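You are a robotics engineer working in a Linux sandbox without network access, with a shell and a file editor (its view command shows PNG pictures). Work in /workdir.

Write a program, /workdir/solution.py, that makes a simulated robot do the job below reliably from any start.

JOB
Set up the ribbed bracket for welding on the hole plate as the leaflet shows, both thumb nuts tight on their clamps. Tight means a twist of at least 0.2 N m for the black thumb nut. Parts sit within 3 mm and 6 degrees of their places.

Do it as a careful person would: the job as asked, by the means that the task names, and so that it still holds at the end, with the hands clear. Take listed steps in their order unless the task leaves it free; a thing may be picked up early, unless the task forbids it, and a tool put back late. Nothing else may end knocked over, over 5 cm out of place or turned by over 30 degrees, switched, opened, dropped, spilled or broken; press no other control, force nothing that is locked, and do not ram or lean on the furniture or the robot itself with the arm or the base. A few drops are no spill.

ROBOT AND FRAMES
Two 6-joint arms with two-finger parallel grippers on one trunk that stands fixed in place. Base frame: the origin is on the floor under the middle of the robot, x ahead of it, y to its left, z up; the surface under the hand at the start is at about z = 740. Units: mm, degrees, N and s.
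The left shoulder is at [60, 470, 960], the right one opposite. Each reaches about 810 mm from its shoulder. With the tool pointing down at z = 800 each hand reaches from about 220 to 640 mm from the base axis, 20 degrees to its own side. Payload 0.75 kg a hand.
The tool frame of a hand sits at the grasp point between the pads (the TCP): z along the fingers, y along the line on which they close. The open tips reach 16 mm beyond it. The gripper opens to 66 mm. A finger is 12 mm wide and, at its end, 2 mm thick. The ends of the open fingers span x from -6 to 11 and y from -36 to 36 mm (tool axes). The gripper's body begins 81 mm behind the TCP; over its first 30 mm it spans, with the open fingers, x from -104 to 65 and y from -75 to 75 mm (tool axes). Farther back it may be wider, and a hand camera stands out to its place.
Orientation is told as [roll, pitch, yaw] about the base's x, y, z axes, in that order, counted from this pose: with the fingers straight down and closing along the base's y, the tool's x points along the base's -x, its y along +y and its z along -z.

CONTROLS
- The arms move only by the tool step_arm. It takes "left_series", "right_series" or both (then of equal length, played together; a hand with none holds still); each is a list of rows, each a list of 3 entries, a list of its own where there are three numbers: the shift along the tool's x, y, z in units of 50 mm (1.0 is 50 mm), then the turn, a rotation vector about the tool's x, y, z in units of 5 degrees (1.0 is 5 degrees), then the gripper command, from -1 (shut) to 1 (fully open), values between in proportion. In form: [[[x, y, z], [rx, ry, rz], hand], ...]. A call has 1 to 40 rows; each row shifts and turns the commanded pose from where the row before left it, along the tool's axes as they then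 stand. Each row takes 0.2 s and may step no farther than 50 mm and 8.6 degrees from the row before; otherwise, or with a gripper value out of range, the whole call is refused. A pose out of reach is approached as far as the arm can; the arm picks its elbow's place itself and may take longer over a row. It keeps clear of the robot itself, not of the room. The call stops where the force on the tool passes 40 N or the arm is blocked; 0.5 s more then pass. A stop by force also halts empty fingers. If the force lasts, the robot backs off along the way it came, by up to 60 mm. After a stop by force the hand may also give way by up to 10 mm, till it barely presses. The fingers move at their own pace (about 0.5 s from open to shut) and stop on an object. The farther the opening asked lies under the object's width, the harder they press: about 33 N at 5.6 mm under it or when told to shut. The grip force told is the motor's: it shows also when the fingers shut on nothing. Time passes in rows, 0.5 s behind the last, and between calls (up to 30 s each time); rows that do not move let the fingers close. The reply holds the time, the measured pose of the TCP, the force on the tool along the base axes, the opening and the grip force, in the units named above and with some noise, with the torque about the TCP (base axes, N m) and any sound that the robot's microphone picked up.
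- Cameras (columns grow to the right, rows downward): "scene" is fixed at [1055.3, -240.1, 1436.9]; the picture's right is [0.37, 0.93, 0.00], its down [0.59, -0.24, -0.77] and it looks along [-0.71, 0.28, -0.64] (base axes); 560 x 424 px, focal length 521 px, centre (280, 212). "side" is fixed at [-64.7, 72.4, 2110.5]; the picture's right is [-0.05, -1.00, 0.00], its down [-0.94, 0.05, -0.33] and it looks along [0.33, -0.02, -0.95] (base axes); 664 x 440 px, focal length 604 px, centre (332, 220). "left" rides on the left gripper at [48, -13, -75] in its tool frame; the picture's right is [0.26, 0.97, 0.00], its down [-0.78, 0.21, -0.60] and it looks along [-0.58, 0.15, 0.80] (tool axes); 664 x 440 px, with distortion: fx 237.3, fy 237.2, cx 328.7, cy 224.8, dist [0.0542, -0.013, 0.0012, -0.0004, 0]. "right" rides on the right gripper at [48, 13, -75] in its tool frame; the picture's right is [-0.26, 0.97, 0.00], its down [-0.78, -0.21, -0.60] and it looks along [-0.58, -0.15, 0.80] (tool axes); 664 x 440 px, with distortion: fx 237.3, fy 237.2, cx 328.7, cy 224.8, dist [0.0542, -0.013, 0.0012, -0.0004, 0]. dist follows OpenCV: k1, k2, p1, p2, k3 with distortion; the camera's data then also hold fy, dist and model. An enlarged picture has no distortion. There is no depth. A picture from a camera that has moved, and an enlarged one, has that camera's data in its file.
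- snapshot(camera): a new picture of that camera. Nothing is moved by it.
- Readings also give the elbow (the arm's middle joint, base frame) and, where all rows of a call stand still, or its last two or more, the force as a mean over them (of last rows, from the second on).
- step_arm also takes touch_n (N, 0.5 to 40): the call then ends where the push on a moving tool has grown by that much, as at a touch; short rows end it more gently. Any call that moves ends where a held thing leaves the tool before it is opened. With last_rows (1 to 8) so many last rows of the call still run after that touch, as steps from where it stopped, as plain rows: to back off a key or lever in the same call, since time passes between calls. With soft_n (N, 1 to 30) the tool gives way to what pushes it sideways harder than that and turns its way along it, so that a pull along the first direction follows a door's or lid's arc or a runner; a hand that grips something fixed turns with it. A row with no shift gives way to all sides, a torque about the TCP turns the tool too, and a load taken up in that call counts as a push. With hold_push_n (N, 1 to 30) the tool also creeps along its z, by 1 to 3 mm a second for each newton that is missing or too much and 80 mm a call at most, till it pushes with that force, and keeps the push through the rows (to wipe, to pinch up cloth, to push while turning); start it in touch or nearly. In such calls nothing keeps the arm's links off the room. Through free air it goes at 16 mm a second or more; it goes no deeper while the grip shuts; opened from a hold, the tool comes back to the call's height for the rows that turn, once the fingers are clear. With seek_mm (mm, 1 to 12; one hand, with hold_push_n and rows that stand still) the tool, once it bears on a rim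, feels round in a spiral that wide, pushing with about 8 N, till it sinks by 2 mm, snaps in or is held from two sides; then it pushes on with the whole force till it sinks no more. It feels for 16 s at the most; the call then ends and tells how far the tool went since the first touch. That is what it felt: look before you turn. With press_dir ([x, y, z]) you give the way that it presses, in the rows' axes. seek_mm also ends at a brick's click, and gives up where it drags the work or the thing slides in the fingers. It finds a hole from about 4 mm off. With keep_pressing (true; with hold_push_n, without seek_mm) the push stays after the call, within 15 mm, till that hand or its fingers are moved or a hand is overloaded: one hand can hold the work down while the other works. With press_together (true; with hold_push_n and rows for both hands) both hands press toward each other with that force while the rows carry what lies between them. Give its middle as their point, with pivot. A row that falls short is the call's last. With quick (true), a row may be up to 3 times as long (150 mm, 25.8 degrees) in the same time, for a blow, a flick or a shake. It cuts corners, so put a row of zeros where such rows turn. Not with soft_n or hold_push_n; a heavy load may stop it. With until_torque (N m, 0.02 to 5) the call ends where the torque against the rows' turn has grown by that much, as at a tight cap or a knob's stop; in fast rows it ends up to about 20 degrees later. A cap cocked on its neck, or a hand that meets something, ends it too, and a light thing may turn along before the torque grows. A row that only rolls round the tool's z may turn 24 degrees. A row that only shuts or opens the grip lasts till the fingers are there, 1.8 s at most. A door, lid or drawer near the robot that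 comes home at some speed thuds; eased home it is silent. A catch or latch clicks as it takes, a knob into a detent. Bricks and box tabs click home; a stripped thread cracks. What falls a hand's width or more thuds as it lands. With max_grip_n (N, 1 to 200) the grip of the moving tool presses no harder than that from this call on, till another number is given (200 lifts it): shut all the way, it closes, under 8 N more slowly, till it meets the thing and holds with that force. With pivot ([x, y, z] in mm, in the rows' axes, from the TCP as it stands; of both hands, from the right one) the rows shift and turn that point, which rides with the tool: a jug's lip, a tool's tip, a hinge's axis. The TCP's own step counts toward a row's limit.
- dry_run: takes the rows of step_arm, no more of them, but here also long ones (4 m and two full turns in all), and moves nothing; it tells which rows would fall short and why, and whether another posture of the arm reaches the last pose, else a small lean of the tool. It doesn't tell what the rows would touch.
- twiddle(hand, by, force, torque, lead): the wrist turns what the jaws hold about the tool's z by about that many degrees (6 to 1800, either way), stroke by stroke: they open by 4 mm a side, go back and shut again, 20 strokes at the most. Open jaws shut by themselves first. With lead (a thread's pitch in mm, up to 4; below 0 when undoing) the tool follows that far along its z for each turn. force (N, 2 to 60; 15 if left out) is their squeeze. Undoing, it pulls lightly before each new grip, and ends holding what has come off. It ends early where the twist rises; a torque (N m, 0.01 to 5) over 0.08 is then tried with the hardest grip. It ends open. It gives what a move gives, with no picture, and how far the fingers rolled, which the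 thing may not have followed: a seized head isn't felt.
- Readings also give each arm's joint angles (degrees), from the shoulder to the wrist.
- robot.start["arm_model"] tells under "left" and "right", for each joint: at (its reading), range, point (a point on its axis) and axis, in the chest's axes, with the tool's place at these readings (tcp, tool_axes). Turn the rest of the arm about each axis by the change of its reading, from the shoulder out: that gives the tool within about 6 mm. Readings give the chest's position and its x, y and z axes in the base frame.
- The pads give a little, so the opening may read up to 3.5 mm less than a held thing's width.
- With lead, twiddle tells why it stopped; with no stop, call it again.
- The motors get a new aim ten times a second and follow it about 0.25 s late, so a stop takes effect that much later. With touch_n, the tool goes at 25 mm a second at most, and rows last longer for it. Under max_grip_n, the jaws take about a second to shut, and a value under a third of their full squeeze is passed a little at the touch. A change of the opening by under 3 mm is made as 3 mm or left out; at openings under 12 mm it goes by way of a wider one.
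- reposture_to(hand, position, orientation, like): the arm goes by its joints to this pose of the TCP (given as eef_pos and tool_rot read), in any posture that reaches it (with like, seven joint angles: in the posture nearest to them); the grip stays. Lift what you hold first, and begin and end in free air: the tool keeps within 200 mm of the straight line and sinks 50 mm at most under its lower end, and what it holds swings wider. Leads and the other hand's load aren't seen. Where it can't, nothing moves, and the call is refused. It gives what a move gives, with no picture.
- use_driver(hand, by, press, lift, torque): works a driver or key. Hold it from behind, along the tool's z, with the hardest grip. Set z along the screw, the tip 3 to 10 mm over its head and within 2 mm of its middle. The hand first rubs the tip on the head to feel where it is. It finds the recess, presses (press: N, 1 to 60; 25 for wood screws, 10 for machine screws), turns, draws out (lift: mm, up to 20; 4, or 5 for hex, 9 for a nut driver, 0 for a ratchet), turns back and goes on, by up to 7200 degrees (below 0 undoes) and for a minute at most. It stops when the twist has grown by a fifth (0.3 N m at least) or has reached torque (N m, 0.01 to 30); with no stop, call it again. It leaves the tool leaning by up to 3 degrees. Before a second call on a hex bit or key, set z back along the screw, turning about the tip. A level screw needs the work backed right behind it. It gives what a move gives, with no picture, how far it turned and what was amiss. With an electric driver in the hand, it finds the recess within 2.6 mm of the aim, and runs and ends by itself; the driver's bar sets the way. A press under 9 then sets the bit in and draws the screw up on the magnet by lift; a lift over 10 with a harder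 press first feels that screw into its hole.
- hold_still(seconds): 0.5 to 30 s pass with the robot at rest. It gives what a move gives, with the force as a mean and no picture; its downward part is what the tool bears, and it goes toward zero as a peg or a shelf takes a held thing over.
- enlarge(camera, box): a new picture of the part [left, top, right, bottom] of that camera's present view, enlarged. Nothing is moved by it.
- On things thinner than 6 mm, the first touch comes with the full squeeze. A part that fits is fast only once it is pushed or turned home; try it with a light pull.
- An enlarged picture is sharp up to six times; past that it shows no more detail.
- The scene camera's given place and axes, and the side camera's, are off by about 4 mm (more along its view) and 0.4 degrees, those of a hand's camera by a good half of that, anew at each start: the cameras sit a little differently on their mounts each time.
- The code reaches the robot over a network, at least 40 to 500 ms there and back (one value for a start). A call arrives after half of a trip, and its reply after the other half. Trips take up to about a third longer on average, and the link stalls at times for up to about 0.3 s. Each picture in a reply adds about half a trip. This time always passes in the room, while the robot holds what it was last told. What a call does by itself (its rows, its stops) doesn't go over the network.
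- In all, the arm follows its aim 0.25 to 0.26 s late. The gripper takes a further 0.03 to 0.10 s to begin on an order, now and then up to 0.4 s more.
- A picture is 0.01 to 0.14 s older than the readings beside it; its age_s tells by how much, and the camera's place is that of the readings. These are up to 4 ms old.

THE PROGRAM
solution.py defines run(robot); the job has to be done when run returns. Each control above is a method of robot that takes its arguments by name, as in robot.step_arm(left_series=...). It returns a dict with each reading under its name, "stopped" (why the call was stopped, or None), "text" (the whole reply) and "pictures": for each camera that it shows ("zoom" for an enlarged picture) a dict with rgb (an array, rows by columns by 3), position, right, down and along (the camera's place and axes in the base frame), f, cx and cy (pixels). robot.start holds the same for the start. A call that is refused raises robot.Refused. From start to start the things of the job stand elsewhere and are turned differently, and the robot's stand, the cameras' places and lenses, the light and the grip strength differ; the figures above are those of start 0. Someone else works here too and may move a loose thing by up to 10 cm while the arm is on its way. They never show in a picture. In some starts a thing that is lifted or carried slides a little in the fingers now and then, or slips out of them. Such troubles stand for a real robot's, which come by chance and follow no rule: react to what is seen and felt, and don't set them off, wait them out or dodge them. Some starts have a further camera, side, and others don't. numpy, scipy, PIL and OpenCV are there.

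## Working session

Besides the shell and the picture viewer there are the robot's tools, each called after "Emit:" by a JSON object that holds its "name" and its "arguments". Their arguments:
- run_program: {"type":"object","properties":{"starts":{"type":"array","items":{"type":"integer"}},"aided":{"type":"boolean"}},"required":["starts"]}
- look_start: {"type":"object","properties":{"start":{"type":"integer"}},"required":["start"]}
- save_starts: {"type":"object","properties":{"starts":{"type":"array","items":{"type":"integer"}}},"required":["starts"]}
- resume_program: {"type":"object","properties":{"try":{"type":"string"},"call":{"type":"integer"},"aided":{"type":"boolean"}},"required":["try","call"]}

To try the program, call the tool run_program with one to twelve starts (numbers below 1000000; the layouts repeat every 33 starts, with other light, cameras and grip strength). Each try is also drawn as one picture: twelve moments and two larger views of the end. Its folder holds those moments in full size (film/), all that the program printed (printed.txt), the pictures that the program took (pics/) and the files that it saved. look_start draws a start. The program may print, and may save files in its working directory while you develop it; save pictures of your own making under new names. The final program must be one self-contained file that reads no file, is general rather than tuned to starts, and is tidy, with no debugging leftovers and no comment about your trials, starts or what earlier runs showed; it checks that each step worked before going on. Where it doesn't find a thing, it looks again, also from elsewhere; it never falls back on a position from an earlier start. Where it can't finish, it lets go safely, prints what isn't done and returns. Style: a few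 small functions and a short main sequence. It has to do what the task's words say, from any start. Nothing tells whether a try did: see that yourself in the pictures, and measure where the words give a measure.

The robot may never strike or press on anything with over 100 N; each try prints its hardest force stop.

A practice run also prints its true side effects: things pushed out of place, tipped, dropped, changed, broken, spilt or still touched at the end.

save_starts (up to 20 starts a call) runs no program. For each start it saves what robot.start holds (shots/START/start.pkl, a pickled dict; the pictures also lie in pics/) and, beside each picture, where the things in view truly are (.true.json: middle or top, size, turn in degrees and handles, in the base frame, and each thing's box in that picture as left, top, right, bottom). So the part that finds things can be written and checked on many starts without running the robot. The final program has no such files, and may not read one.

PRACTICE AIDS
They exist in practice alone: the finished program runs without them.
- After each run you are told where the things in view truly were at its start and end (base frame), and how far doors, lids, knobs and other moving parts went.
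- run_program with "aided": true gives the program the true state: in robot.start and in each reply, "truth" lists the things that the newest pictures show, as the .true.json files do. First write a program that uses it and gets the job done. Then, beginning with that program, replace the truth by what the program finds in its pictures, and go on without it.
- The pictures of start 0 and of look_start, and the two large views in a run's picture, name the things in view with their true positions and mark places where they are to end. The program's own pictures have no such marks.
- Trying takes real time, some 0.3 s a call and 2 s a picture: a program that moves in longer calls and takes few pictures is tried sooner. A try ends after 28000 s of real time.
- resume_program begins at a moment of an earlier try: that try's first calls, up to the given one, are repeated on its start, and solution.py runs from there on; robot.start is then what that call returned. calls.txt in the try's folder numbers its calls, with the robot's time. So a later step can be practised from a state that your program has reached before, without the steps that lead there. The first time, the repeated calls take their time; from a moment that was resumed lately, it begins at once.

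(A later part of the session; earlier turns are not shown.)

```bash
cd /workdir; cat src/g_plan.py src/f_find.py
```

```text
# ---------------------------------------------------------------- planning grasps and routes

HOVER = 45.0
DETOUR = 6.0  # what it counts for to change hands, or to set a part down on the way
PROBES = np.array([turn(2, yaw) @ turn(1, pitch) @ DOWN @ shift(*[5 * np.sign(pitch), 0, 0] - TIP) for yaw in range(0, 360, 15)
                   for pitch in (-50, -40, -30, -20, 20, 30, 40, 50)])  # the shut fingertips' lowest edge at the origin


def tool_costs(arm, tools, openings, relief):
    """What speaks against each pose of the tool: a lean, awkward joints and, given a relief, little room."""
    lean = angle(tools[..., :3, 2], -UP)
    costs = np.where(lean < 60, (lean / 35) ** 2, np.inf)
    good = np.isfinite(costs)
    costs[good] += (strain(arm.solve(tools[good])) + strain(arm.solve(shift(0, 0, HOVER) @ tools[good]))) / 2
    good = np.isfinite(costs)
    if relief and good.any():
        openings, tools = np.broadcast_to(openings, good.shape)[good], tools[good]
        room = np.concatenate([(relief.room(apply(tools[k:k + 100], gripper_skin(openings[k:k + 100]))) - SKIN_ROOM).min(1)
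                               for k in range(0, len(tools), 100)])
        costs[good] += np.where(room > 0.3, 3 * ramp(-room, -4, 0) ** 2, np.inf) + into_leaflet(*arm.balls(arm.solve(tools))) / 15
    return costs


def grasp_costs(arm, kind, pose, grasps, relief, taking, side=0):
    """For each grasp of a part that is taken from or left in a pose: the least cost over its symmetries, and the tool's pose.

    With a side, the whole gripper has to keep to that half of the part.
    """
    local = kind.turns[:, None] @ [grasp.approach if taking else grasp.pose for grasp in grasps]
    costs = tool_costs(arm, pose @ local, [grasp.opening for grasp in grasps], relief)
    if side:
        costs[(side * apply(local, HULL)[..., 0]).min(-1) < 2.5] = np.inf
    if kind is NUT and pose[2, 3] > 10:
        costs = np.max([np.roll(costs, -k, 0) for k in range(-4, 1)], 0)
    best = costs.argmin(0), np.arange(len(grasps))
    return costs[best], pose @ local[best]


def pick_cost(cell, kind, pose, relief):
    """What speaks against taking a part from a pose, for the better arm."""
    return min((grasp_costs(arm, kind, pose, kind.grasps, relief, True)[0] + kind.costs).min() for arm in cell.arms)


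def finish_costs(cell, arm, part, place, grasps):
    """The costs and the poses of the tool for letting a part go in its place."""
    relief = cell.relief(part, also=[(part.kind.shape, place)])
    costs, tools = grasp_costs(arm, part.kind, shift(0, 0, part.kind.drop) @ place, grasps, relief, False)
    return costs, shift(0, 0, -part.kind.drop) @ tools


def built_before(kind):
    """The bodies that stand on the hole plate by the time a kind of part is due."""
    return [(earlier.shape, place) for earlier, places in itertools.takewhile(lambda step: step[0] is not kind, LEAFLET) for place in places]


def hemmed_in(cell, part):
    """Whether what is built before a part is due would make it hard to take from where it lies."""
    now, later = (pick_cost(cell, part.kind, part.pose, cell.relief(also=also)) for also in ([], built_before(part.kind)))
    return later > 5 and later >= now + 2


def meeting_poses(arm, kind):
    """Poses low over the table in which a large part can pass from the arm to the other one."""
    middle = apply(arm.base, np.zeros(3))[1]
    return [shift(x, middle + y, 50) @ turn(2, yaw - 90 * arm.side) for x in (-170, -140, -110) for y in (-50, 0, 50)
            for yaw in range(-40, 41, 20) if kind.shape.radius > 35]


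def resting_poses(cell, part, arm):
    """Poses on free spots of the table in front of the robot."""
    kind, relief, spots = part.kind, cell.relief(part), apply(arm.base, grid((270, -200), (560, 201), 12))
    spots[:, 2] = TABLE
    for rest in kind.rests:
        for yaw in [0] if spins_freely(kind, rest) else range(0, 360, 45):
            attitude = turn(2, yaw) @ rest
            corners = apply(attitude, thinned(kind.shape.solid, 60))
            covered = spots[:, None] + np.vstack([corners, corners + 12 * unit(corners)])
            free = spots[((relief.height(covered, -1) <= TABLE) & (covered[..., 0] > TABLE_AREA[0, 0] + 25)).all(1)]
            for ideal in apply(arm.base, [(360, 0, 740), (400, 120, 740), (400, -120, 740)]) if len(free) else ():
                yield shift(*free[norm(free - ideal, axis=1).argmin()]) @ attitude


class Leg:
    """A planned move of a part by one arm with one grasp, as far as the pose `end` of the tool."""

    def __init__(self, cost, arm=None, grasp=None, end=None, then=None):
        self.cost, self.arm, self.grasp, self.end, self.then = cost, arm, grasp, end, then


def detour(cell, part, arm, grasps, so_far, finishes, aloft, pose, relief):
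    """The best way on by a stopover, aloft or on the table, for an arm that holds a part in one of the grasps."""
    kind = part.kind
    costs, tools = grasp_costs(arm, kind, shift(0, 0, 3) @ pose, grasps, relief, False, -aloft)
    best, onward = np.argmin(so_far + costs), np.inf
    for taker in [arm.other] if aloft else cell.arms:
        useful = np.flatnonzero(np.isfinite(finishes[taker]))
        if len(useful) and np.isfinite(so_far + costs).any():
            takes, _ = grasp_costs(taker, kind, pose, [kind.grasps[k] for k in useful], relief, True, aloft)
            onward = min(onward, (takes + finishes[taker][useful]).min())
    rolls = 0 if aloft or np.allclose(pose[2, :3], kind.rests[0][2, :3]) and kind not in (WEB, RIB) else DETOUR
    return Leg(DETOUR + rolls + so_far[best] + costs[best] + onward, arm, grasps[best], tools[best], "hand over" if aloft else "set down")


def best_detour(cell, part, place, options, to_beat):
    """The best move to a stopover on the way to the place; with no place, to where the part is easy to take again."""
    kind, best = part.kind, to_beat
    finishes = {arm: kind.costs + (0 if place is None else finish_costs(cell, arm, part, place, kind.grasps)[0]) for arm in cell.arms}
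    trials = [(*option, finishes, False, pose) for option in options for pose in resting_poses(cell, part, option[0])]
    trials += [(*option, finishes, True, pose) for option in options for pose in meeting_poses(option[0], kind) if place is not None]
    bounds = np.array([detour(cell, part, *trial, None).cost for trial in trials])
    for k in np.argsort(bounds)[:25]:
        if bounds[k] + 1 < best.cost:
            leg = detour(cell, part, *trials[k], cell.relief(part, also=[(kind.shape, trials[k][-1]), *built_before(kind)]))
            best = min(best, leg, key=lambda leg: leg.cost)
    return best


def best_leg(cell, part, place, options):
    """The best next move, out of options (arm, grasps, their costs so far): to the part's place or to a stopover."""
    best = Leg(np.inf)
    for arm, grasps, so_far in options if place is not None else ():
        costs, tools = finish_costs(cell, arm, part, place, grasps)
        k = np.argmin(so_far + costs)
        best = min(best, Leg(so_far[k] + costs[k], arm, grasps[k], tools[k], "fit"), key=lambda leg: leg.cost)
    if best.cost > DETOUR + 4 and not engaged(part, place):
        best = best_detour(cell, part, place, options, best)
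    return best if best.arm or place is None else best_leg(cell, part, None, options)


def plan_carry(cell, arm, place):
    """The next leg for the part that an arm holds."""
    return best_leg(cell, arm.part, place, [(arm, [arm.grasp.slipped(inv(arm.hold))], np.zeros(1))])


def plan_pick(cell, part, place, arms, side=0):
    """The first leg for a part that one of the arms has yet to take, and the pose of the tool that takes it."""
    kind, relief, options, tools = part.kind, cell.relief(part, also=[part.body]), [], {}
    for arm in arms:
        costs, poses = grasp_costs(arm, kind, part.pose, kind.grasps, relief, True, side)
        costs += kind.costs + part.failures * RANDOM.random(len(costs))
        useful = np.flatnonzero(np.isfinite(costs))
        tools.update({(arm, kind.grasps[k]): poses[k] for k in useful})
        if len(useful):
            options.append((arm, [kind.grasps[k] for k in useful], costs[useful]))
    leg = best_leg(cell, part, place, options) if options else Leg(np.inf)
    return leg, tools.get((leg.arm, leg.grasp))


def towed(kind, pose, hole, pull):
    """Where a part ends up when it is pulled along by a hole: its other end trails."""
    lever = 1.7 * (hole - apply(pose, kind.shape.middle)) * [1, 1, 0]
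    skew = np.arctan2(np.cross(lever, pull)[2], lever @ pull)
    swing = np.degrees(skew - 2 * np.arctan(np.tan(skew / 2) * np.exp(-norm(pull) / norm(lever)))) if norm(lever) > 30 else 0
    return motion(np.r_[pull, 0, 0, swing], hole) @ pose


def slide_cost(kind, poses, relief):
    """What speaks against sliding a part through the poses: things in its way or near it, or coming off what bears it."""
    points = apply(np.array(poses), thinned(kind.shape.solid, 400))
    points[..., 2] += np.quantile(relief.height(points[0]) - points[0, :, 2], 0.99)
    blocked, brushed, borne = ((relief.height(points, level) > points[..., 2] + higher).mean(1) for level, higher in ((0, 3), (2, 3), (0, -3)))
    leaflet = into_leaflet(points)
    if blocked.max() > blocked[0] + 0.01:
        return np.inf
    return 60 * (brushed.max() - brushed[0]) + 5 * (1 - borne.min() / borne[0]) + (leaflet.max() - leaflet[0]) / 10


def tows_from(cell, kind, pose, relief):
    """Ways to pull a part on from a pose: the cost, where it ends up, and (arm, pose of the tool, hole, pull)."""
    corners = apply(pose, kind.shape.corners)
    for hole, way, length in itertools.product(apply(pose, kind.holes), circle(2)[::2], (15, 30, 50, 85)):
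        pulls = np.outer(np.linspace(0, length, 6), [*way, 0])
        poses, may_tip = [towed(kind, pose, hole, pull) for pull in pulls], np.ptp(corners[:, :2] @ way) < 1.8 * kind.height
        pushes = ramp((apply(pose, kind.shape.middle) - hole) @ pulls[-1], 0, 2000)
        cost = slide_cost(kind, poses, relief) + length / 50 + 5 * may_tip + pushes
        if np.isfinite(cost):
            tools = np.array([shift(*hole + pull) @ PROBES for pull in pulls[[0, -1]]])
            costs = np.array([tool_costs(arm, tools, 0, relief).max(0) for arm in cell.arms])
            arm, probe = np.unravel_index(costs.argmin(), costs.shape)
            if np.isfinite(costs.min()):
                yield cost + costs.min() / 2, poses[-1], (cell.arms[arm], tools[0, probe], hole, pulls[-1])


def plan_tow(cell, part):
    """If a part is very hard to take, the first of up to three pulls that get it to a better spot."""
    kind, relief, chains, plan = part.kind, cell.relief(part), [(0, part.pose, None)], None
    to_beat = pick_cost(cell, kind, part.pose, cell.relief()) + min(part.failures, 3) - DETOUR
    for pulls in range(3):
        if to_beat < 5 + 3 * pulls or part.pose[2, 2] < 0.9:
            break
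        chains = [(so_far + 1 + cost + part.failures * RANDOM.random(), end, first or tow)
                  for so_far, pose, first in chains for cost, end, tow in tows_from(cell, kind, pose, relief)]
        for so_far, end, first in chains:
            if so_far < to_beat and (total := so_far + pick_cost(cell, kind, end, relief)) < to_beat:
                to_beat, plan = total, first
        chains = [chains[k] for k in RANDOM.permutation(len(chains))[:20]]
    return plan


# ---------------------------------------------------------------- finding the parts

def has_tint(colours, tint):
    red, green, blue = np.moveaxis(np.log(colours + 8), -1, 0)
    warm, yellow = red - green, green - blue
    grey = warm + yellow < 0.2
    return {"brass": yellow - warm > np.where(green > 5.45, 0.11, 0.2), "copper": (warm > 0.3) | (green > 5.35) & (yellow > 0.06),
            "orange": warm > 0.32, "steel": grey & (green > 4.0), "black": grey & (green < 5.0)}[tint]


def resting_doubt(kind, pose, sideways):
    """How far a part that was seen to rest in a pose may be from it."""
    upright = spins_freely(kind, pose) or kind.name in RACK_SLOTS and pose[2, 2] > 0.95
    turns = (0.6, 0.6, 0.01 if spins_freely(kind, pose) else 1.5) if upright else (4, 4, 1.5 * sideways)
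    return doubt((sideways, sideways, 1.5 if upright else 1 + kind.shape.radius / 25), turns)


def usualness(pose):
    return 1 if pose[2, 2] > 0.9 else 0.87


def stands_out(view, kind, pose):
    """From 0.4 to 1: how well the part's colour fills its outline, and ends there."""
    inside, middle = apply(pose, thinned(kind.shape.solid, 80)), apply(pose, kind.shape.middle)
    rim = apply(pose, kind.shape.corners)
    rim = rim[cv2.convexHull(view.pixels(rim).astype(np.float32), returnPoints=False)[:, 0]]
    outward = unit(np.cross(np.cross(middle - view.pose[:3, 3], rim - middle), middle - view.pose[:3, 3]))
    filled, spilled = (has_tint(view.colours(p[view.sees(p)]), kind.tint).sum() / max(view.sees(p).sum(), 1) for p in (inside, rim + 4 * outward))
    return 0.4 + 0.6 * min(filled / 0.8, 1) * (1 - 0.6 * spilled)


def guesses(view, kind, relief, area, known):
    """The most likely poses of a kind of part in a view; given blocks around the known things, only those apart from them."""
    small = kind.shape.radius < 50
    spots = grid(*area, 3 if small else 6)
    heights = relief.height(spots, 1)
    spots[:, 2] = heights if small else np.maximum(heights - 4, TABLE + 6)
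    spots, found = spots[view.sees(spots) & ((heights < TABLE + 12) | (not known))], []

    def around(centres, diameter):
        return centres[:, None] + np.c_[circle(diameter)[::5], np.zeros(8)]
    for rest in kind.rests:
        likely, middle = spots, apply(rest, kind.shape.middle)
        if usualness(rest) < 1:
            likely = likely[(relief.height(around(likely, 24)) > likely[:, 2:] - 3).all(1)]
        likely = likely[has_tint(view.colours(around(likely + middle, 12 if small else 40)), kind.tint).sum(1) >= 5]
        if known and small:
            likely = likely[view.mask(known, 3)[view.index(view.pixels(likely + middle))] > 0]
        elif known:
            likely = likely[has_tint(view.colours(around(likely + middle, 110)), kind.tint).sum(1) <= 6]
        yaws = [0] if spins_freely(kind, rest) else np.arange(0, 360, 15) if small else np.arange(0, 180, 7.5)
        best = sweep(view, kind.shape, turn(2, yaws) @ rest, likely, 3 if small else 6)[:10]
        found += [(score * usualness(pose) * stands_out(view, kind, pose) ** 2, pose, view) for score, pose in best]
    return found


def judge(views, kind, pose, others):
    """How well the views that show a part confirm it in a pose, and that pose as they see it."""
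    middle, body = apply(pose, kind.shape.middle), [(kind.shape, pose)]
    showing = [view for view in views if view.sees(apply(pose, thinned(kind.shape.solid, 80))).mean() > 0.55]
    fits = [fit(view, body, middle, doubt(2, 0.3), others) for view in showing]
    weights = [min(f.count, 150) for f in fits]
    if sum(weights) < 25:
        return 0, pose
    scores = [f.score * stands_out(view, kind, f.motion @ pose) for f, view in zip(fits, showing)]
    return usualness(pose) * np.dot(scores, weights) / (sum(weights) + 12), fused(fits).motion @ pose


def ruled_out(cell, kind, pose):
    """Whether a pose is taken by something else, or has been looked at closely in vain."""
    inside = apply(pose, thinned(kind.shape.solid, 200))
    return (any(max(misfit(kind, pose, phantom)) < 9 for phantom in cell.phantoms.get(kind, []))
            or any((shape.distance(apply(inv(there), inside)) < 0).mean() > 0.15 for shape, there in cell.bodies()))


def shortlist(cell, kind, ranked):
    """Of guesses in their order, the few poses that fit best; no spot gets more than four tries."""
    fits, tried = [], np.zeros((0, 3))
    for _, pose, view in ranked:
        middle = apply(pose, kind.shape.middle)
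        if len(fits) < 18 and (norm(tried - middle, axis=1) < 0.8 * kind.shape.radius).sum() < 4 and not ruled_out(cell, kind, pose):
            found, tried = fit(view, [(kind.shape, pose)], middle, resting_doubt(kind, pose, 3.5)), np.vstack([tried, middle])
            fits.append((found.score * usualness(pose) * stands_out(view, kind, found.motion @ pose), found.motion @ pose))
    return [pose for score, pose in sorted(fits, key=lambda pair: -pair[0])[:9] if score > 0.22]


def identify(cell, kind, views, area, apart, hints=()):
    """Give the lost parts of a kind the poses at which the views show such parts; hints are poses worth a try."""
    lost = sorted((part for part in cell.parts if part.kind is kind and part.pose is None), key=lambda part: -part.failures)
    if not lost:
        return
    relief, anywhere = cell.relief(), not (kind.name in RACK_SLOTS and apart)
    known = [*FURNITURE_BLOCKS * (kind.tint in ("steel", "black")), LEAFLET_BLOCK, *(apply(pose, shape.corners) for shape, pose in cell.bodies())] * apart
    ranked = sorted((guess for view in views if anywhere for guess in guesses(view, kind, relief, area, known)), key=lambda guess: -guess[0])
    options = [judge(views, kind, pose, cell.bodies()) for pose in (*RACK_SLOTS.get(kind.name, []), *hints)]
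    for part in lost:
        options += [judge(views, kind, pose, cell.bodies()) for pose in shortlist(cell, kind, ranked)]
        options = sorted((option for option in options if not ruled_out(cell, kind, option[1])), key=lambda option: -option[0])
        for score, pose in options:  #D
            note("option", kind.name, score, apply(pose, kind.shape.middle), pose[:3, 2])  #D
        if not options or options[0][0] < (0.22 if not anywhere else 0.4 if apart else 0.28):
            return
        part.pose = options[0][1]
```

```bash
cd /workdir; cat lg.sh; W=260 ./lg.sh 026_7 0 160 | grep -vE "option|sink|wind" | head -120
```

```text
#!/bin/bash
# lg.sh RUN_START FROM TO [exclude-regex]: log lines between two call numbers
awk -v a=$2 -v b=$3 '{n=substr($1,2)+0; if (n>=a && n<=b) print}' /workdir/runs/${1/_/_start}/log.txt | grep -Ev "${4:-option}" | sed -E 's/ cpu[0-9]+//; s/ +/ /g; s/\[ /[/g; s/np.float64//g; s/array//g; s/stopped in (row [0-9]+).*limit at 40 N.*/\1 40N/' | cut -c1-${W:-170}
[2 t2] fingertips left #1 score 0.94 n184 [-0.2 1.91 2.21 -0.01 -0.03 -0.07]
[4 t5] fingertips right #2 score 0.86 n184 [0.75 3.28 4.35 0.08 0.22 -0.14]
[5 t5] station #3 score 0.74 n1200 [-4.9 -7.11 -9.71 0. -0.39 0.03]
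[7 t10] register left #4 score 0.62 n1200 [3.52 21.2 4.94 2.64 -0.36 -2.28]
[9 t15] register left #5 score 0.66 n1200 [-1.25 3.69 -0.87 0.41 0.07 0.16]
[11 t19] register left #6 score 0.60 n1200 [-0.77 2.89 -3.16 0.54 0.63 -0.06]
[14 t29] register left #7 score 0.56 n1200 [-0.18 0.21 0.13 -0.14 -0.04 0.18]
[16 t34] register left #8 score 0.66 n1140 [0.17 0.58 -0.6 0.25 -0.07 -0.08]
[18 t38] register left #9 score 0.65 n926 [0.25 -0.03 0.4 -0.11 0.16 -0.1 ]
[21 t48] register right #10 score 0.69 n1200 [7.36 18.15 13.45 0.68 -2.64 1.92]
[23 t51] register right #11 score 0.74 n1190 [1.91 -5.8 -0.09 -0.41 -0.26 -0.5 ]
[25 t55] register right #12 score 0.79 n1200 [-0.18 -0.16 -1.06 -0.01 0.06 0.03]
[27 t64] register right #13 score 0.81 n1200 [0.72 1.32 0.65 -0.49 -0.55 0.06]
[29 t68] register right #14 score 0.80 n1092 [0.82 -0.24 0.24 -0.16 -0.11 -0.1 ]
[31 t72] register right #15 score 0.77 n958 [0.06 0.07 0.13 0.15 0.09 0.12]
[77 t170] found [('locating pin', [-91.0, 171.0, 0.0]), ('locating pin', [80.0, 134.0, 2.0]), ('copper plate', [-105.0, -310.0, -14.0]), ('foot plate', [106.0, -289.0, -11.0]), ('strap clamp', [-135.0, -69.0, -15.0]), ('strap clamp', [-187.0, 197.0, -12.0]), (
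[77 t170] CHECKPOINT locating pin call 77
[77 t170] plan locating pin 0.76 ('left', 'fit', ([0., 0., 40.]), 16, 20, 20)
[80 t210] close locating pin #16 score 0.78 n157 [0.62 0.84 -3.05 -0.05 -0.06 0. ]
[80 t210] settle left 3 6.28 [-0.72 2.63 -25.1 -0.45 -0.2 0.18]
[81 t212] settle left 2 0.36 [0.38 0.38 -0.62 -0.13 -0.14 0.06]
[81 t212] settle left 3 15.60 [0.38 0.38 -23.4 -0.13 -0.14 0.06]
[82 t214] settle left 2 1.17 [0.19 -0.1 -1.76 -0.21 -0.19 -0.05]
[83 t215] settle left 1 0.32 [-0.12 -0.42 -0.27 -0.15 0.01 0. ]
[84 t216] gripped left 14.80 16 [0.03 0.41 0.18 0.08 0.06 -0.1 ]
[86 t218] held locating pin #17 score 0.80 n115 [-0.25 0.14 0.8 -0.43 -0.21 0.05]
[86 t218] held locating pin #18 score 0.82 n114 [-0.34 0.04 0.92 -0.37 -0.26 0.11]
[86 t218] leg locating pin 0.44 fit
[88 t224] register left #19 score 0.72 n461 [0.08 0.01 -0.03 0.03 -0.12 -0.03]
[88 t224] held locating pin #20 score 0.74 n115 [-0.18 0.46 1.19 0.06 0.36 0.02]
[88 t224] held locating pin #21 score 0.75 n115 [-0.33 0.6 1.34 -0.03 0.29 0.04]
[88 t224] settle left 3 4.19 [-0.21 -0.66 -10.43 0.03 0.2 -0. ]
[89 t227] settle left 2 0.62 [-0.15 -0.21 -1.48 0.44 0.35 0.01]
[90 t227] register left #22 score 0.71 n425 [-0.1 0.36 -0.18 -0. -0.03 -0.02]
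[90 t227] held locating pin #23 score 0.78 n114 [-0.35 0.56 1.33 0.08 0.27 0. ]
[90 t227] held locating pin #24 score 0.80 n115 [-0.53 0.71 1.5 -0.04 0.18 0.02]
[90 t227] settle left 3 0.75 [-0.12 0.04 -1.79 0.43 0.43 -0. ]
[99 t240] register left #25 score 0.72 n546 [0.07 -0.24 -0.38 -0.04 -0.01 0.03]
[99 t240] confirm locating pin #26 score 0.74 n122 [-0.4 0.5 0.85 -0.03 -0.2 0. ]
[99 t240] confirmed locating pin [0.71 0.88] <[0, -75, 1] y-97.0 t0> <[-91, 171, 1] y-149.0 t0>
[99 t240] CHECKPOINT locating pin call 99
[99 t240] plan locating pin 0.00 ('left', 'fit', ([0., 0., 40.]), 16, 0, 0)
[101 t244] close locating pin #27 score 0.70 n169 [0.6 -0.29 -0.45 -0.17 -0.13 0. ]
[101 t244] settle left 3 5.12 [0.37 -1.11 -20.46 -0.33 -0.14 -0.23]
[102 t246] settle left 2 1.10 [1.19 -0.93 2.83 -0.41 -0.28 -0.03]
[103 t247] settle left 1 0.83 [1.16 -0.24 1.18 -0.11 -0.18 0.17]
[103 t247] settle left 3 14.58 [1.16 -0.24 -21.86 -0.11 -0.18 0.17]
[104 t249] settle left 2 0.94 [1.36 -0.2 0.21 0.02 -0.12 0.18]
[105 t250] gripped left 14.80 16 [-1.26 0.31 -0.41 -0.02 0.02 -0.17]
[107 t253] held locating pin #28 score 0.78 n113 [-0.14 0.18 0.42 -0.48 0.05 0.04]
[107 t253] held locating pin #29 score 0.79 n112 [-0.16 0.18 0.47 -0.49 0.04 0.07]
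[107 t253] leg locating pin 0.00 fit
[109 t257] register left #30 score 0.67 n527 [-0.01 0.54 0.17 -0.16 -0.1 0.05]
[109 t257] held locating pin #31 score 0.65 n99 [0.18 -0.02 0.34 -0.17 0.33 0.04]
[109 t257] held locating pin #32 score 0.66 n98 [-0.13 -0.04 0.82 -0.13 0.18 0.06]
[109 t257] settle left 3 3.85 [-0.69 0.81 -9.52 -0.55 -0.38 0. ]
[110 t259] settle left 2 0.49 [0.53 -0.01 -0.64 -0.36 -0.07 -0.07]
[111 t259] register left #33 score 0.69 n516 [-0.18 0.04 0.17 -0.04 -0.05 -0. ]
[111 t259] held locating pin #34 score 0.61 n101 [0.01 -0. 0.56 -0.3 0.08 0.01]
[111 t259] held locating pin #35 score 0.60 n93 [-0.29 -0.04 1.03 -0.43 -0.14 -0.01]
[111 t259] settle left 3 0.37 [0.51 0.03 -0.76 -0.25 0.16 0. ]
[119 t270] register left #36 score 0.72 n627 [-0.22 -0.22 -0.27 -0.06 -0.02 -0.05]
[119 t270] confirm locating pin #37 score 0.73 n113 [-0.27 -0.08 0.74 0.09 -0.2 0. ]
[119 t270] confirmed locating pin [0.38 0.77] <[0, -75, 1] y-97.0 t0> <[0, 75, 1] y-149.0 t0>
[119 t270] CHECKPOINT copper plate call 119
[119 t270] plan copper plate 2.96 ('right', 'fit', ([0., 0., 2.]), 56, 30, 30)
[122 t280] close copper plate #38 score 0.82 n467 [-0.17 0.39 0.48 0.26 1.06 0.12]
[122 t280] settle right 3 8.42 [0.3 -0.67 -33.61 0.29 1.39 0.24]
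[123 t282] settle right 2 0.78 [1.12 0.44 -1.53 0.26 0.1 -0.21]
[123 t282] settle right 3 9.13 [1.12 0.44 -13.65 0.26 0.1 -0.21]
[124 t284] settle right 2 1.21 [1.47 1.01 0.06 0.18 -0.14 -0.17]
[125 t285] settle right 1 1.01 [1.27 0.82 0.06 0.18 -0.06 -0.22]
[126 t286] settle right 0 0.49 [-0.68 -0.41 -0.41 -0.22 -0.17 0.33]
[127 t288] gripped right 56.00 56 [0.99 0.49 0.4 0.22 0.09 -0.19]
[129 t290] held copper plate #39 score 0.80 n318 [0.07 0.58 -0.37 -0.01 -0.46 0.06]
[129 t290] held copper plate #40 score 0.80 n318 [0.04 0.64 -0.4 -0.04 -0.58 0.06]
[129 t290] leg copper plate 1.53 fit
[131 t298] register right #41 score 0.76 n766 [-0.42 -0.44 0.18 -0.1 -0.02 -0.04]
[131 t298] held copper plate #42 score 0.85 n315 [-0.04 0.06 -0.15 -0.43 0.52 0.09]
[131 t298] held copper plate #43 score 0.86 n316 [-0. 0.04 -0.18 -0.42 0.66 0.09]
[131 t298] settle right 3 3.55 [-2.57 -1.84 -8.7 -0.08 -0.06 0.03]
[133 t302] settle right 2 0.26 [-0.04 0. 0.48 -0.11 0. -0.11]
[134 t302] register right #44 score 0.75 n705 [0.12 0.88 0.08 0.09 -0.06 0.01]
[134 t302] held copper plate #45 score 0.87 n314 [-0.02 0.17 -0.1 -0.47 0.51 0.08]
[134 t302] held copper plate #46 score 0.88 n316 [0.01 0.15 -0.12 -0.47 0.65 0.08]
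[134 t302] settle right 3 0.52 [0.04 0.63 0.47 0.02 -0.02 -0.1 ]
[143 t314] register right #47 score 0.74 n977 [0.19 -0.22 -0.06 -0.01 -0.1 0.03]
[143 t314] confirm copper plate #48 score 0.90 n361 [0.36 0.04 -0.03 -0.26 -0.09 0.13]
[143 t314] confirmed copper plate [0.59 0.51] <[0, 0, 2] y90.0 t0>
[143 t314] CHECKPOINT foot plate call 143
[143 t314] plan foot plate 3.28 ('right', 'fit', ([0. , 0. , 2.5]), 56, 31, 30)
[148 t322] close foot plate #49 score 0.39 n628 [0.25 -0. -1.23 -0.85 -3.67 0.14]
[148 t322] close foot plate #50 score 0.40 n626 [0.29 -0.11 -1.47 -0.91 -2.41 0.15]
[148 t322] MISHAP the foot plate is not where it was seen <[-17, -281, -13] y-87.0 t0>
[156 t336] plan foot plate 2.75 ('right', 'fit', ([-7. , 0. , 2.5]), 56, 30, 30)
[158 t347] close foot plate #51 score 0.78 n381 [0.2 0.76 -0.9 0.47 -0.21 -0.12]
[158 t347] settle right 3 6.87 [2.04 1.27 -27.52 0.66 -0.71 -0.14]
[159 t350] settle right 2 1.22 [1.62 0.6 -1.27 0.36 -0.24 -0.15]
[160 t351] settle right 1 1.08 [-1.45 -0.23 -1.18 -0.16 0.52 0.1 ]
```

```bash
cd /workdir; W=260 ./lg.sh 026_7 570 600 | head -60; W=300 ./lg.sh 026_11 0 200 | grep -E "found|plan|tow|MISHAP|probe|close" | head -60
```

```text
[570 t1193] settle left 0 0.76 [-0.72 0.01 -0.91 0.07 0.03 -0.16]
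[571 t1195] sink rib 0.00 45.92 46.07 [0.56 -0.27 0.02 -0.05 0.07 0.3 ]
[572 t1197] sink rib 0.00 35.92 34.82 [-0. 0.17 0.05 0.06 0.16 0.28]
[573 t1199] sink rib 0.00 25.92 25.40 [0.34 0.12 0.05 0.07 0.15 0.32]
[574 t1200] sink rib 0.00 15.92 15.58 [0.57 0.67 0.04 0.18 0.14 0.29]
[575 t1202] sink rib 0.00 5.92 6.18 [0.32 0.52 0.04 0.09 0.13 0.3 ]
[576 t1204] sink rib 0.00 -3.00 -1.00 [0.56 0.37 0.01 0. 0.03 0.31]
[581 t1210] register left #265 score 0.57 n1187 [0.33 0.8 -0.33 0.05 -0.02 0.04]
[581 t1210] confirm rib #266 score 0.72 n221 [-0.31 -0.2 -0.3 0.1 0.05 0.66]
[581 t1210] confirmed rib [0.63 0.32] <[0, 47, 34] y-179.0 t0> <[0, 16, 34] y-180.0 t0> <[0, -16, 34] y-180.0 t0> <[1, -49, 34] y-179.0 t0>
[581 t1210] CHECKPOINT top plate call 581
[581 t1210] plan top plate inf None
[581 t1210] MISHAP no hand can take the top plate <[106, -289, -12] y-85.0 t0>
[583 t1242] plan top plate inf None
[583 t1242] MISHAP no hand can take the top plate <[106, -289, -12] y-85.0 t0>
[585 t1275] plan top plate inf None
[585 t1275] MISHAP no hand can take the top plate <[106, -289, -12] y-85.0 t0>
[587 t1307] plan top plate inf None
[587 t1307] MISHAP no hand can take the top plate <[106, -289, -12] y-85.0 t0>
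[589 t1340] plan top plate inf None
[589 t1340] MISHAP no hand can take the top plate <[106, -289, -12] y-85.0 t0>
[589 t1340] GAVE UP a top plate could not be fitted: no hand can take the top plate
[592 t1379] end
[74 t145] found [('locating pin', [-182.0, -18.0, 1.0]), ('locating pin', [-173.0, 86.0, 1.0]), ('copper plate', [-123.0, -342.0, -13.0]), ('foot plate', [72.0, 290.0, -23.0]), ('strap clamp', [-120.0, 2.0, -11.0]), ('strap clamp', [125.0, -103.0, -15.0]), ('thumb nut', [107.0, 41.0, -16.0]), ('thum
[74 t145] tow strap clamp right [122.29 -99.8 -6.17] [-9.27 -28.53 0. ] 50
[76 t182] close strap clamp #16 score 0.70 n259 [-0.22 0.43 -0.49 0.21 0.15 0.41]
[79 t188] probe [1.08 0.63 -1.91 0.07 -0.26 0.11]
[80 t190] towed [-12.53 -22.99 -0.17 0.07 0.31 0.57]
[81 t192] towed [-7.99 -29.93 -0.3 0.06 -0.27 0.51]
[82 t193] towed [-8.96 -30.99 -0.54 -0.24 -0.03 0.43]
[91 t208] plan thumb nut 16.91 ('left', 'set down', ([0., 0., 14.]), 27.4, 41, 40)
[94 t222] close thumb nut #17 score 0.76 n170 [-0.52 0.56 0.36 0.07 0.16 0. ]
[112 t253] plan locating pin 1.42 ('right', 'fit', ([0., 0., 40.]), 16, 20, 20)
[115 t264] close locating pin #21 score 0.83 n177 [0.01 0.26 -1.13 -0.22 -0.01 0. ]
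[133 t291] plan locating pin 0.72 ('left', 'fit', ([0., 0., 40.]), 16, 20, 20)
[139 t305] close locating pin #32 score 0.68 n177 [-0.23 0.04 -0.27 -0.03 0.17 -0. ]
[169 t345] plan copper plate 7.59 ('right', 'fit', ([7., 0., 2.]), 56, 45, 45)
[172 t355] close copper plate #52 score 0.83 n484 [0.01 1.27 -0.21 -0.56 -1.58 0.11]
[190 t384] plan foot plate inf None
[190 t384] MISHAP no hand can take the foot plate <[-21, -311, -13] y-97.0 t0>
[192 t390] plan foot plate inf None
[192 t390] MISHAP no hand can take the foot plate <[-21, -311, -13] y-97.0 t0>
[194 t396] plan foot plate inf None
[194 t396] MISHAP no hand can take the foot plate <[-21, -311, -13] y-97.0 t0>
[196 t402] plan foot plate inf None
[196 t402] MISHAP no hand can take the foot plate <[-21, -311, -13] y-97.0 t0>
[198 t408] plan foot plate inf None
[198 t408] MISHAP no hand can take the foot plate <[-21, -311, -13] y-97.0 t0>
```

```bash
cd /workdir; for s in 7 11; do echo == $s; grep -E "option (foot|top|copper|web)|found" runs/026_start$s/log.txt | cut -c1-900 | head -70; done
```

```text
== 7
[77 t170 cpu10] option web 0.37 [-21.09 290.55   8.1 ] [-0.  0.  1.]
[77 t170 cpu17] option foot plate 0.42 [ 105.68 -288.64  -11.16] [ 0.12 -0.    0.99]
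[77 t170 cpu17] option foot plate 0.40 [ 103.66 -264.06   -9.61] [-0.02 -0.01  1.  ]
[77 t170 cpu17] option foot plate 0.38 [ 199.18 -126.47  -21.74] [0.15 0.01 0.99]
[77 t170 cpu17] option foot plate 0.33 [ -19.08 -218.51  -15.15] [-0.02  0.04  1.  ]
[77 t170 cpu17] option foot plate 0.32 [ -15.61 -314.59  -11.04] [-0.02  0.01  1.  ]
[77 t170 cpu17] option foot plate 0.27 [ -19.72 -218.98  -12.22] [-0.02  0.01  1.  ]
[77 t170 cpu17] option foot plate 0.26 [ -15.99 -314.44  -11.54] [0.16 0.02 0.99]
[77 t170 cpu17] option foot plate 0.23 [ -15.05 -335.42  -12.15] [0.15 0.01 0.99]
[77 t170 cpu17] option foot plate 0.22 [ -18.81 -239.82  -10.74] [ 0.11 -0.01  0.99]
[77 t170 cpu21] option top plate 0.40 [ 199.2  -151.36  -24.72] [ 0.15 -0.    0.99]
[77 t170 cpu21] option top plate 0.39 [ -15.68 -310.82  -12.77] [ 0.05 -0.    1.  ]
[77 t170 cpu21] option top plate 0.33 [ -15.81 -312.28   -9.61] [-0.15  0.01  0.99]
[77 t170 cpu21] option top plate 0.31 [ -16.18 -311.21  -10.88] [0.2  0.03 0.98]
[77 t170 cpu21] option top plate 0.29 [ -18.9  -242.51  -13.18] [-0.   -0.02  1.  ]
[77 t170 cpu21] option top plate 0.28 [ -20.13 -216.18  -10.83] [-0.07  0.01  1.  ]
[77 t170 cpu21] option top plate 0.26 [ -20.07 -217.91  -10.91] [-0.07  0.03  1.  ]
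[77 t170 cpu21] option top plate 0.26 [ -15.75 -324.81  -12.22] [ 0.2  -0.    0.98]
[77 t170 cpu21] option top plate 0.25 [ -20.18 -215.91  -10.58] [-0.07  0.03  1.  ]
[77 t170 cpu23] option copper plate 0.67 [-105.23 -310.41  -13.76] [-0.01  0.01  1.  ]
[77 t170 cpu23] option copper plate 0.61 [-103.72 -310.83  -18.15] [-0.14 -0.01  0.99]
[77 t170 cpu23] option copper plate 0.30 [-105.22 -293.15  -13.01] [ 0.01 -0.01  1.  ]
[77 t170 cpu23] option copper plate 0.29 [-105.22 -354.27  -12.3 ] [ 0.09 -0.01  1.  ]
[77 t170 cpu23] option copper plate 0.26 [-105.32 -275.29  -13.54] [-0.01  0.02  1.  ]
[77 t170 cpu46] found [('locating pin', [-91.0, 171.0, 0.0]), ('locating pin', [80.0, 134.0, 2.0]), ('copper plate', [-105.0, -310.0, -14.0]), ('foot plate', [106.0, -289.0, -11.0]), ('strap clamp', [-135.0, -69.0, -15.0]), ('strap clamp', [-187.0, 197.0, -12.0]), ('thumb nut', [-212.0, -125.0, -17.0]), ('thumb nut', [-111.0, -124.0, -17.0]), ('web', [-21.0, 291.0, 8.0]), ('rib', [57.0, 225.0, 6.0]), ('rib', [57.0, 269.0, 7.0]), ('rib', [57.0, 358.0, 6.0]), ('rib', [57.0, 313.0, 9.0]), ('top plate', [199.0, -151.0, -25.0]), ('weld boss', [225.0, 236.0, -14.0]), ('weld boss', [-106.0, 359.0, -15.0])]
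[156 t336 cpu59] option foot plate 0.68 [ -17.1  -280.85  -11.85] [0.01 0.   1.  ]
[156 t336 cpu59] option foot plate 0.68 [ -17.1  -280.82  -11.83] [0.01 0.   1.  ]
[156 t336 cpu59] option foot plate 0.68 [ -17.11 -280.78  -11.82] [0.01 0.   1.  ]
[156 t336 cpu59] option foot plate 0.68 [ -17.1  -280.82  -11.81] [0.01 0.   1.  ]
[156 t336 cpu59] option foot plate 0.32 [ 106.76 -301.01  -11.56] [-0.05  0.02  1.  ]
[156 t336 cpu59] option foot plate 0.26 [ 196.07 -178.17  -16.88] [-0.03 -0.04  1.  ]
[156 t336 cpu59] option foot plate 0 [0.  0.  6.5] [0. 0. 1.]
== 11
[74 t145 cpu10] option web 0.37 [-19.74 290.08   9.08] [-0.01 -0.    1.  ]
[74 t145 cpu16] option foot plate 0.49 [ 72.11 290.2  -22.79] [-0.   -0.01  1.  ]
[74 t145 cpu16] option foot plate 0.41 [  82.91 -327.57  -11.16] [-0.01 -0.    1.  ]
[74 t145 cpu16] option foot plate 0.40 [  82.92 -327.57  -11.19] [-0.01 -0.01  1.  ]
[74 t145 cpu16] option foot plate 0.36 [ -14.71 -258.69  -10.94] [-0.05  0.01  1.  ]
[74 t145 cpu16] option foot plate 0.28 [ -15.78 -266.71  -11.06] [-0.05  0.    1.  ]
[74 t145 cpu16] option foot plate 0.26 [ -14.62 -257.33  -11.81] [-0.02 -0.05  1.  ]
[74 t145 cpu16] option foot plate 0.17 [ -16.05 -265.67  -14.33] [-0.04 -0.02  1.  ]
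[74 t145 cpu16] option foot plate 0.15 [  0.03 315.27 -21.83] [ 0.04 -0.    1.  ]
[74 t145 cpu16] option foot plate 0.15 [ -1.13 316.18 -15.36] [ 0.04 -0.04  1.  ]
[74 t145 cpu21] option top plate 0.71 [  82.93 -327.63  -12.13] [0.01 0.   1.  ]
[74 t145 cpu21] option top plate 0.71 [  82.94 -327.62  -12.08] [0. 0. 1.]
[74 t145 cpu21] option top plate 0.70 [  82.94 -327.63  -12.1 ] [ 0. -0.  1.]
[74 t145 cpu21] option top plate 0.70 [  82.94 -327.59  -12.04] [-0.  0.  1.]
[74 t145 cpu21] option top plate 0.28 [ -15.78 -267.48  -11.18] [-0.07  0.01  1.  ]
[74 t145 cpu21] option top plate 0.28 [ -14.83 -259.91  -11.57] [-0.02  0.01  1.  ]
[74 t145 cpu21] option top plate 0.27 [ -15.62 -265.83  -11.53] [-0.07 -0.01  1.  ]
[74 t145 cpu21] option top plate 0.27 [ -14.55 -258.47  -13.23] [-0.    0.02  1.  ]
[74 t145 cpu21] option top plate 0.16 [ -0.06 314.92 -20.68] [0.01 0.   1.  ]
[74 t145 cpu23] option copper plate 0.77 [-123.48 -342.44  -12.93] [ 0.03 -0.01  1.  ]
[74 t145 cpu23] option copper plate 0.72 [-123.48 -342.51  -12.57] [ 0.1  -0.01  0.99]
[74 t145 cpu23] option copper plate 0.22 [-126.   -401.    -13.57] [ 0.04 -0.02  1.  ]
[74 t145 cpu23] option copper plate 0.21 [-120.41 -273.25  -13.35] [ 0.03 -0.02  1.  ]
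[74 t145 cpu23] option copper plate 0.21 [-120.51 -273.37  -13.95] [0.03 0.01 1.  ]
[74 t145 cpu23] option copper plate 0.17 [-119.8  -260.81  -12.99] [ 0.02 -0.02  1.  ]
[74 t145 cpu23] option copper plate 0.08 [-121.57 -260.72  -12.31] [-0.02 -0.01  1.  ]
[74 t145 cpu48] found [('locating pin', [-182.0, -18.0, 1.0]), ('locating pin', [-173.0, 86.0, 1.0]), ('copper plate', [-123.0, -342.0, -13.0]), ('foot plate', [72.0, 290.0, -23.0]), ('strap clamp', [-120.0, 2.0, -11.0]), ('strap clamp', [125.0, -103.0, -15.0]), ('thumb nut', [107.0, 41.0, -16.0]), ('thumb nut', [101.0, -168.0, -16.0]), ('web', [-20.0, 290.0, 9.0]), ('rib', [58.0, 268.0, 6.0]), ('rib', [58.0, 356.0, 6.0]), ('rib', [58.0, 312.0, 6.0]), ('rib', [59.0, 224.0, 7.0]), ('top plate', [83.0, -328.0, -12.0]), ('weld boss', [-98.0, 190.0, -14.0]), ('weld boss', [-152.0, -69.0, -14.0])]
```

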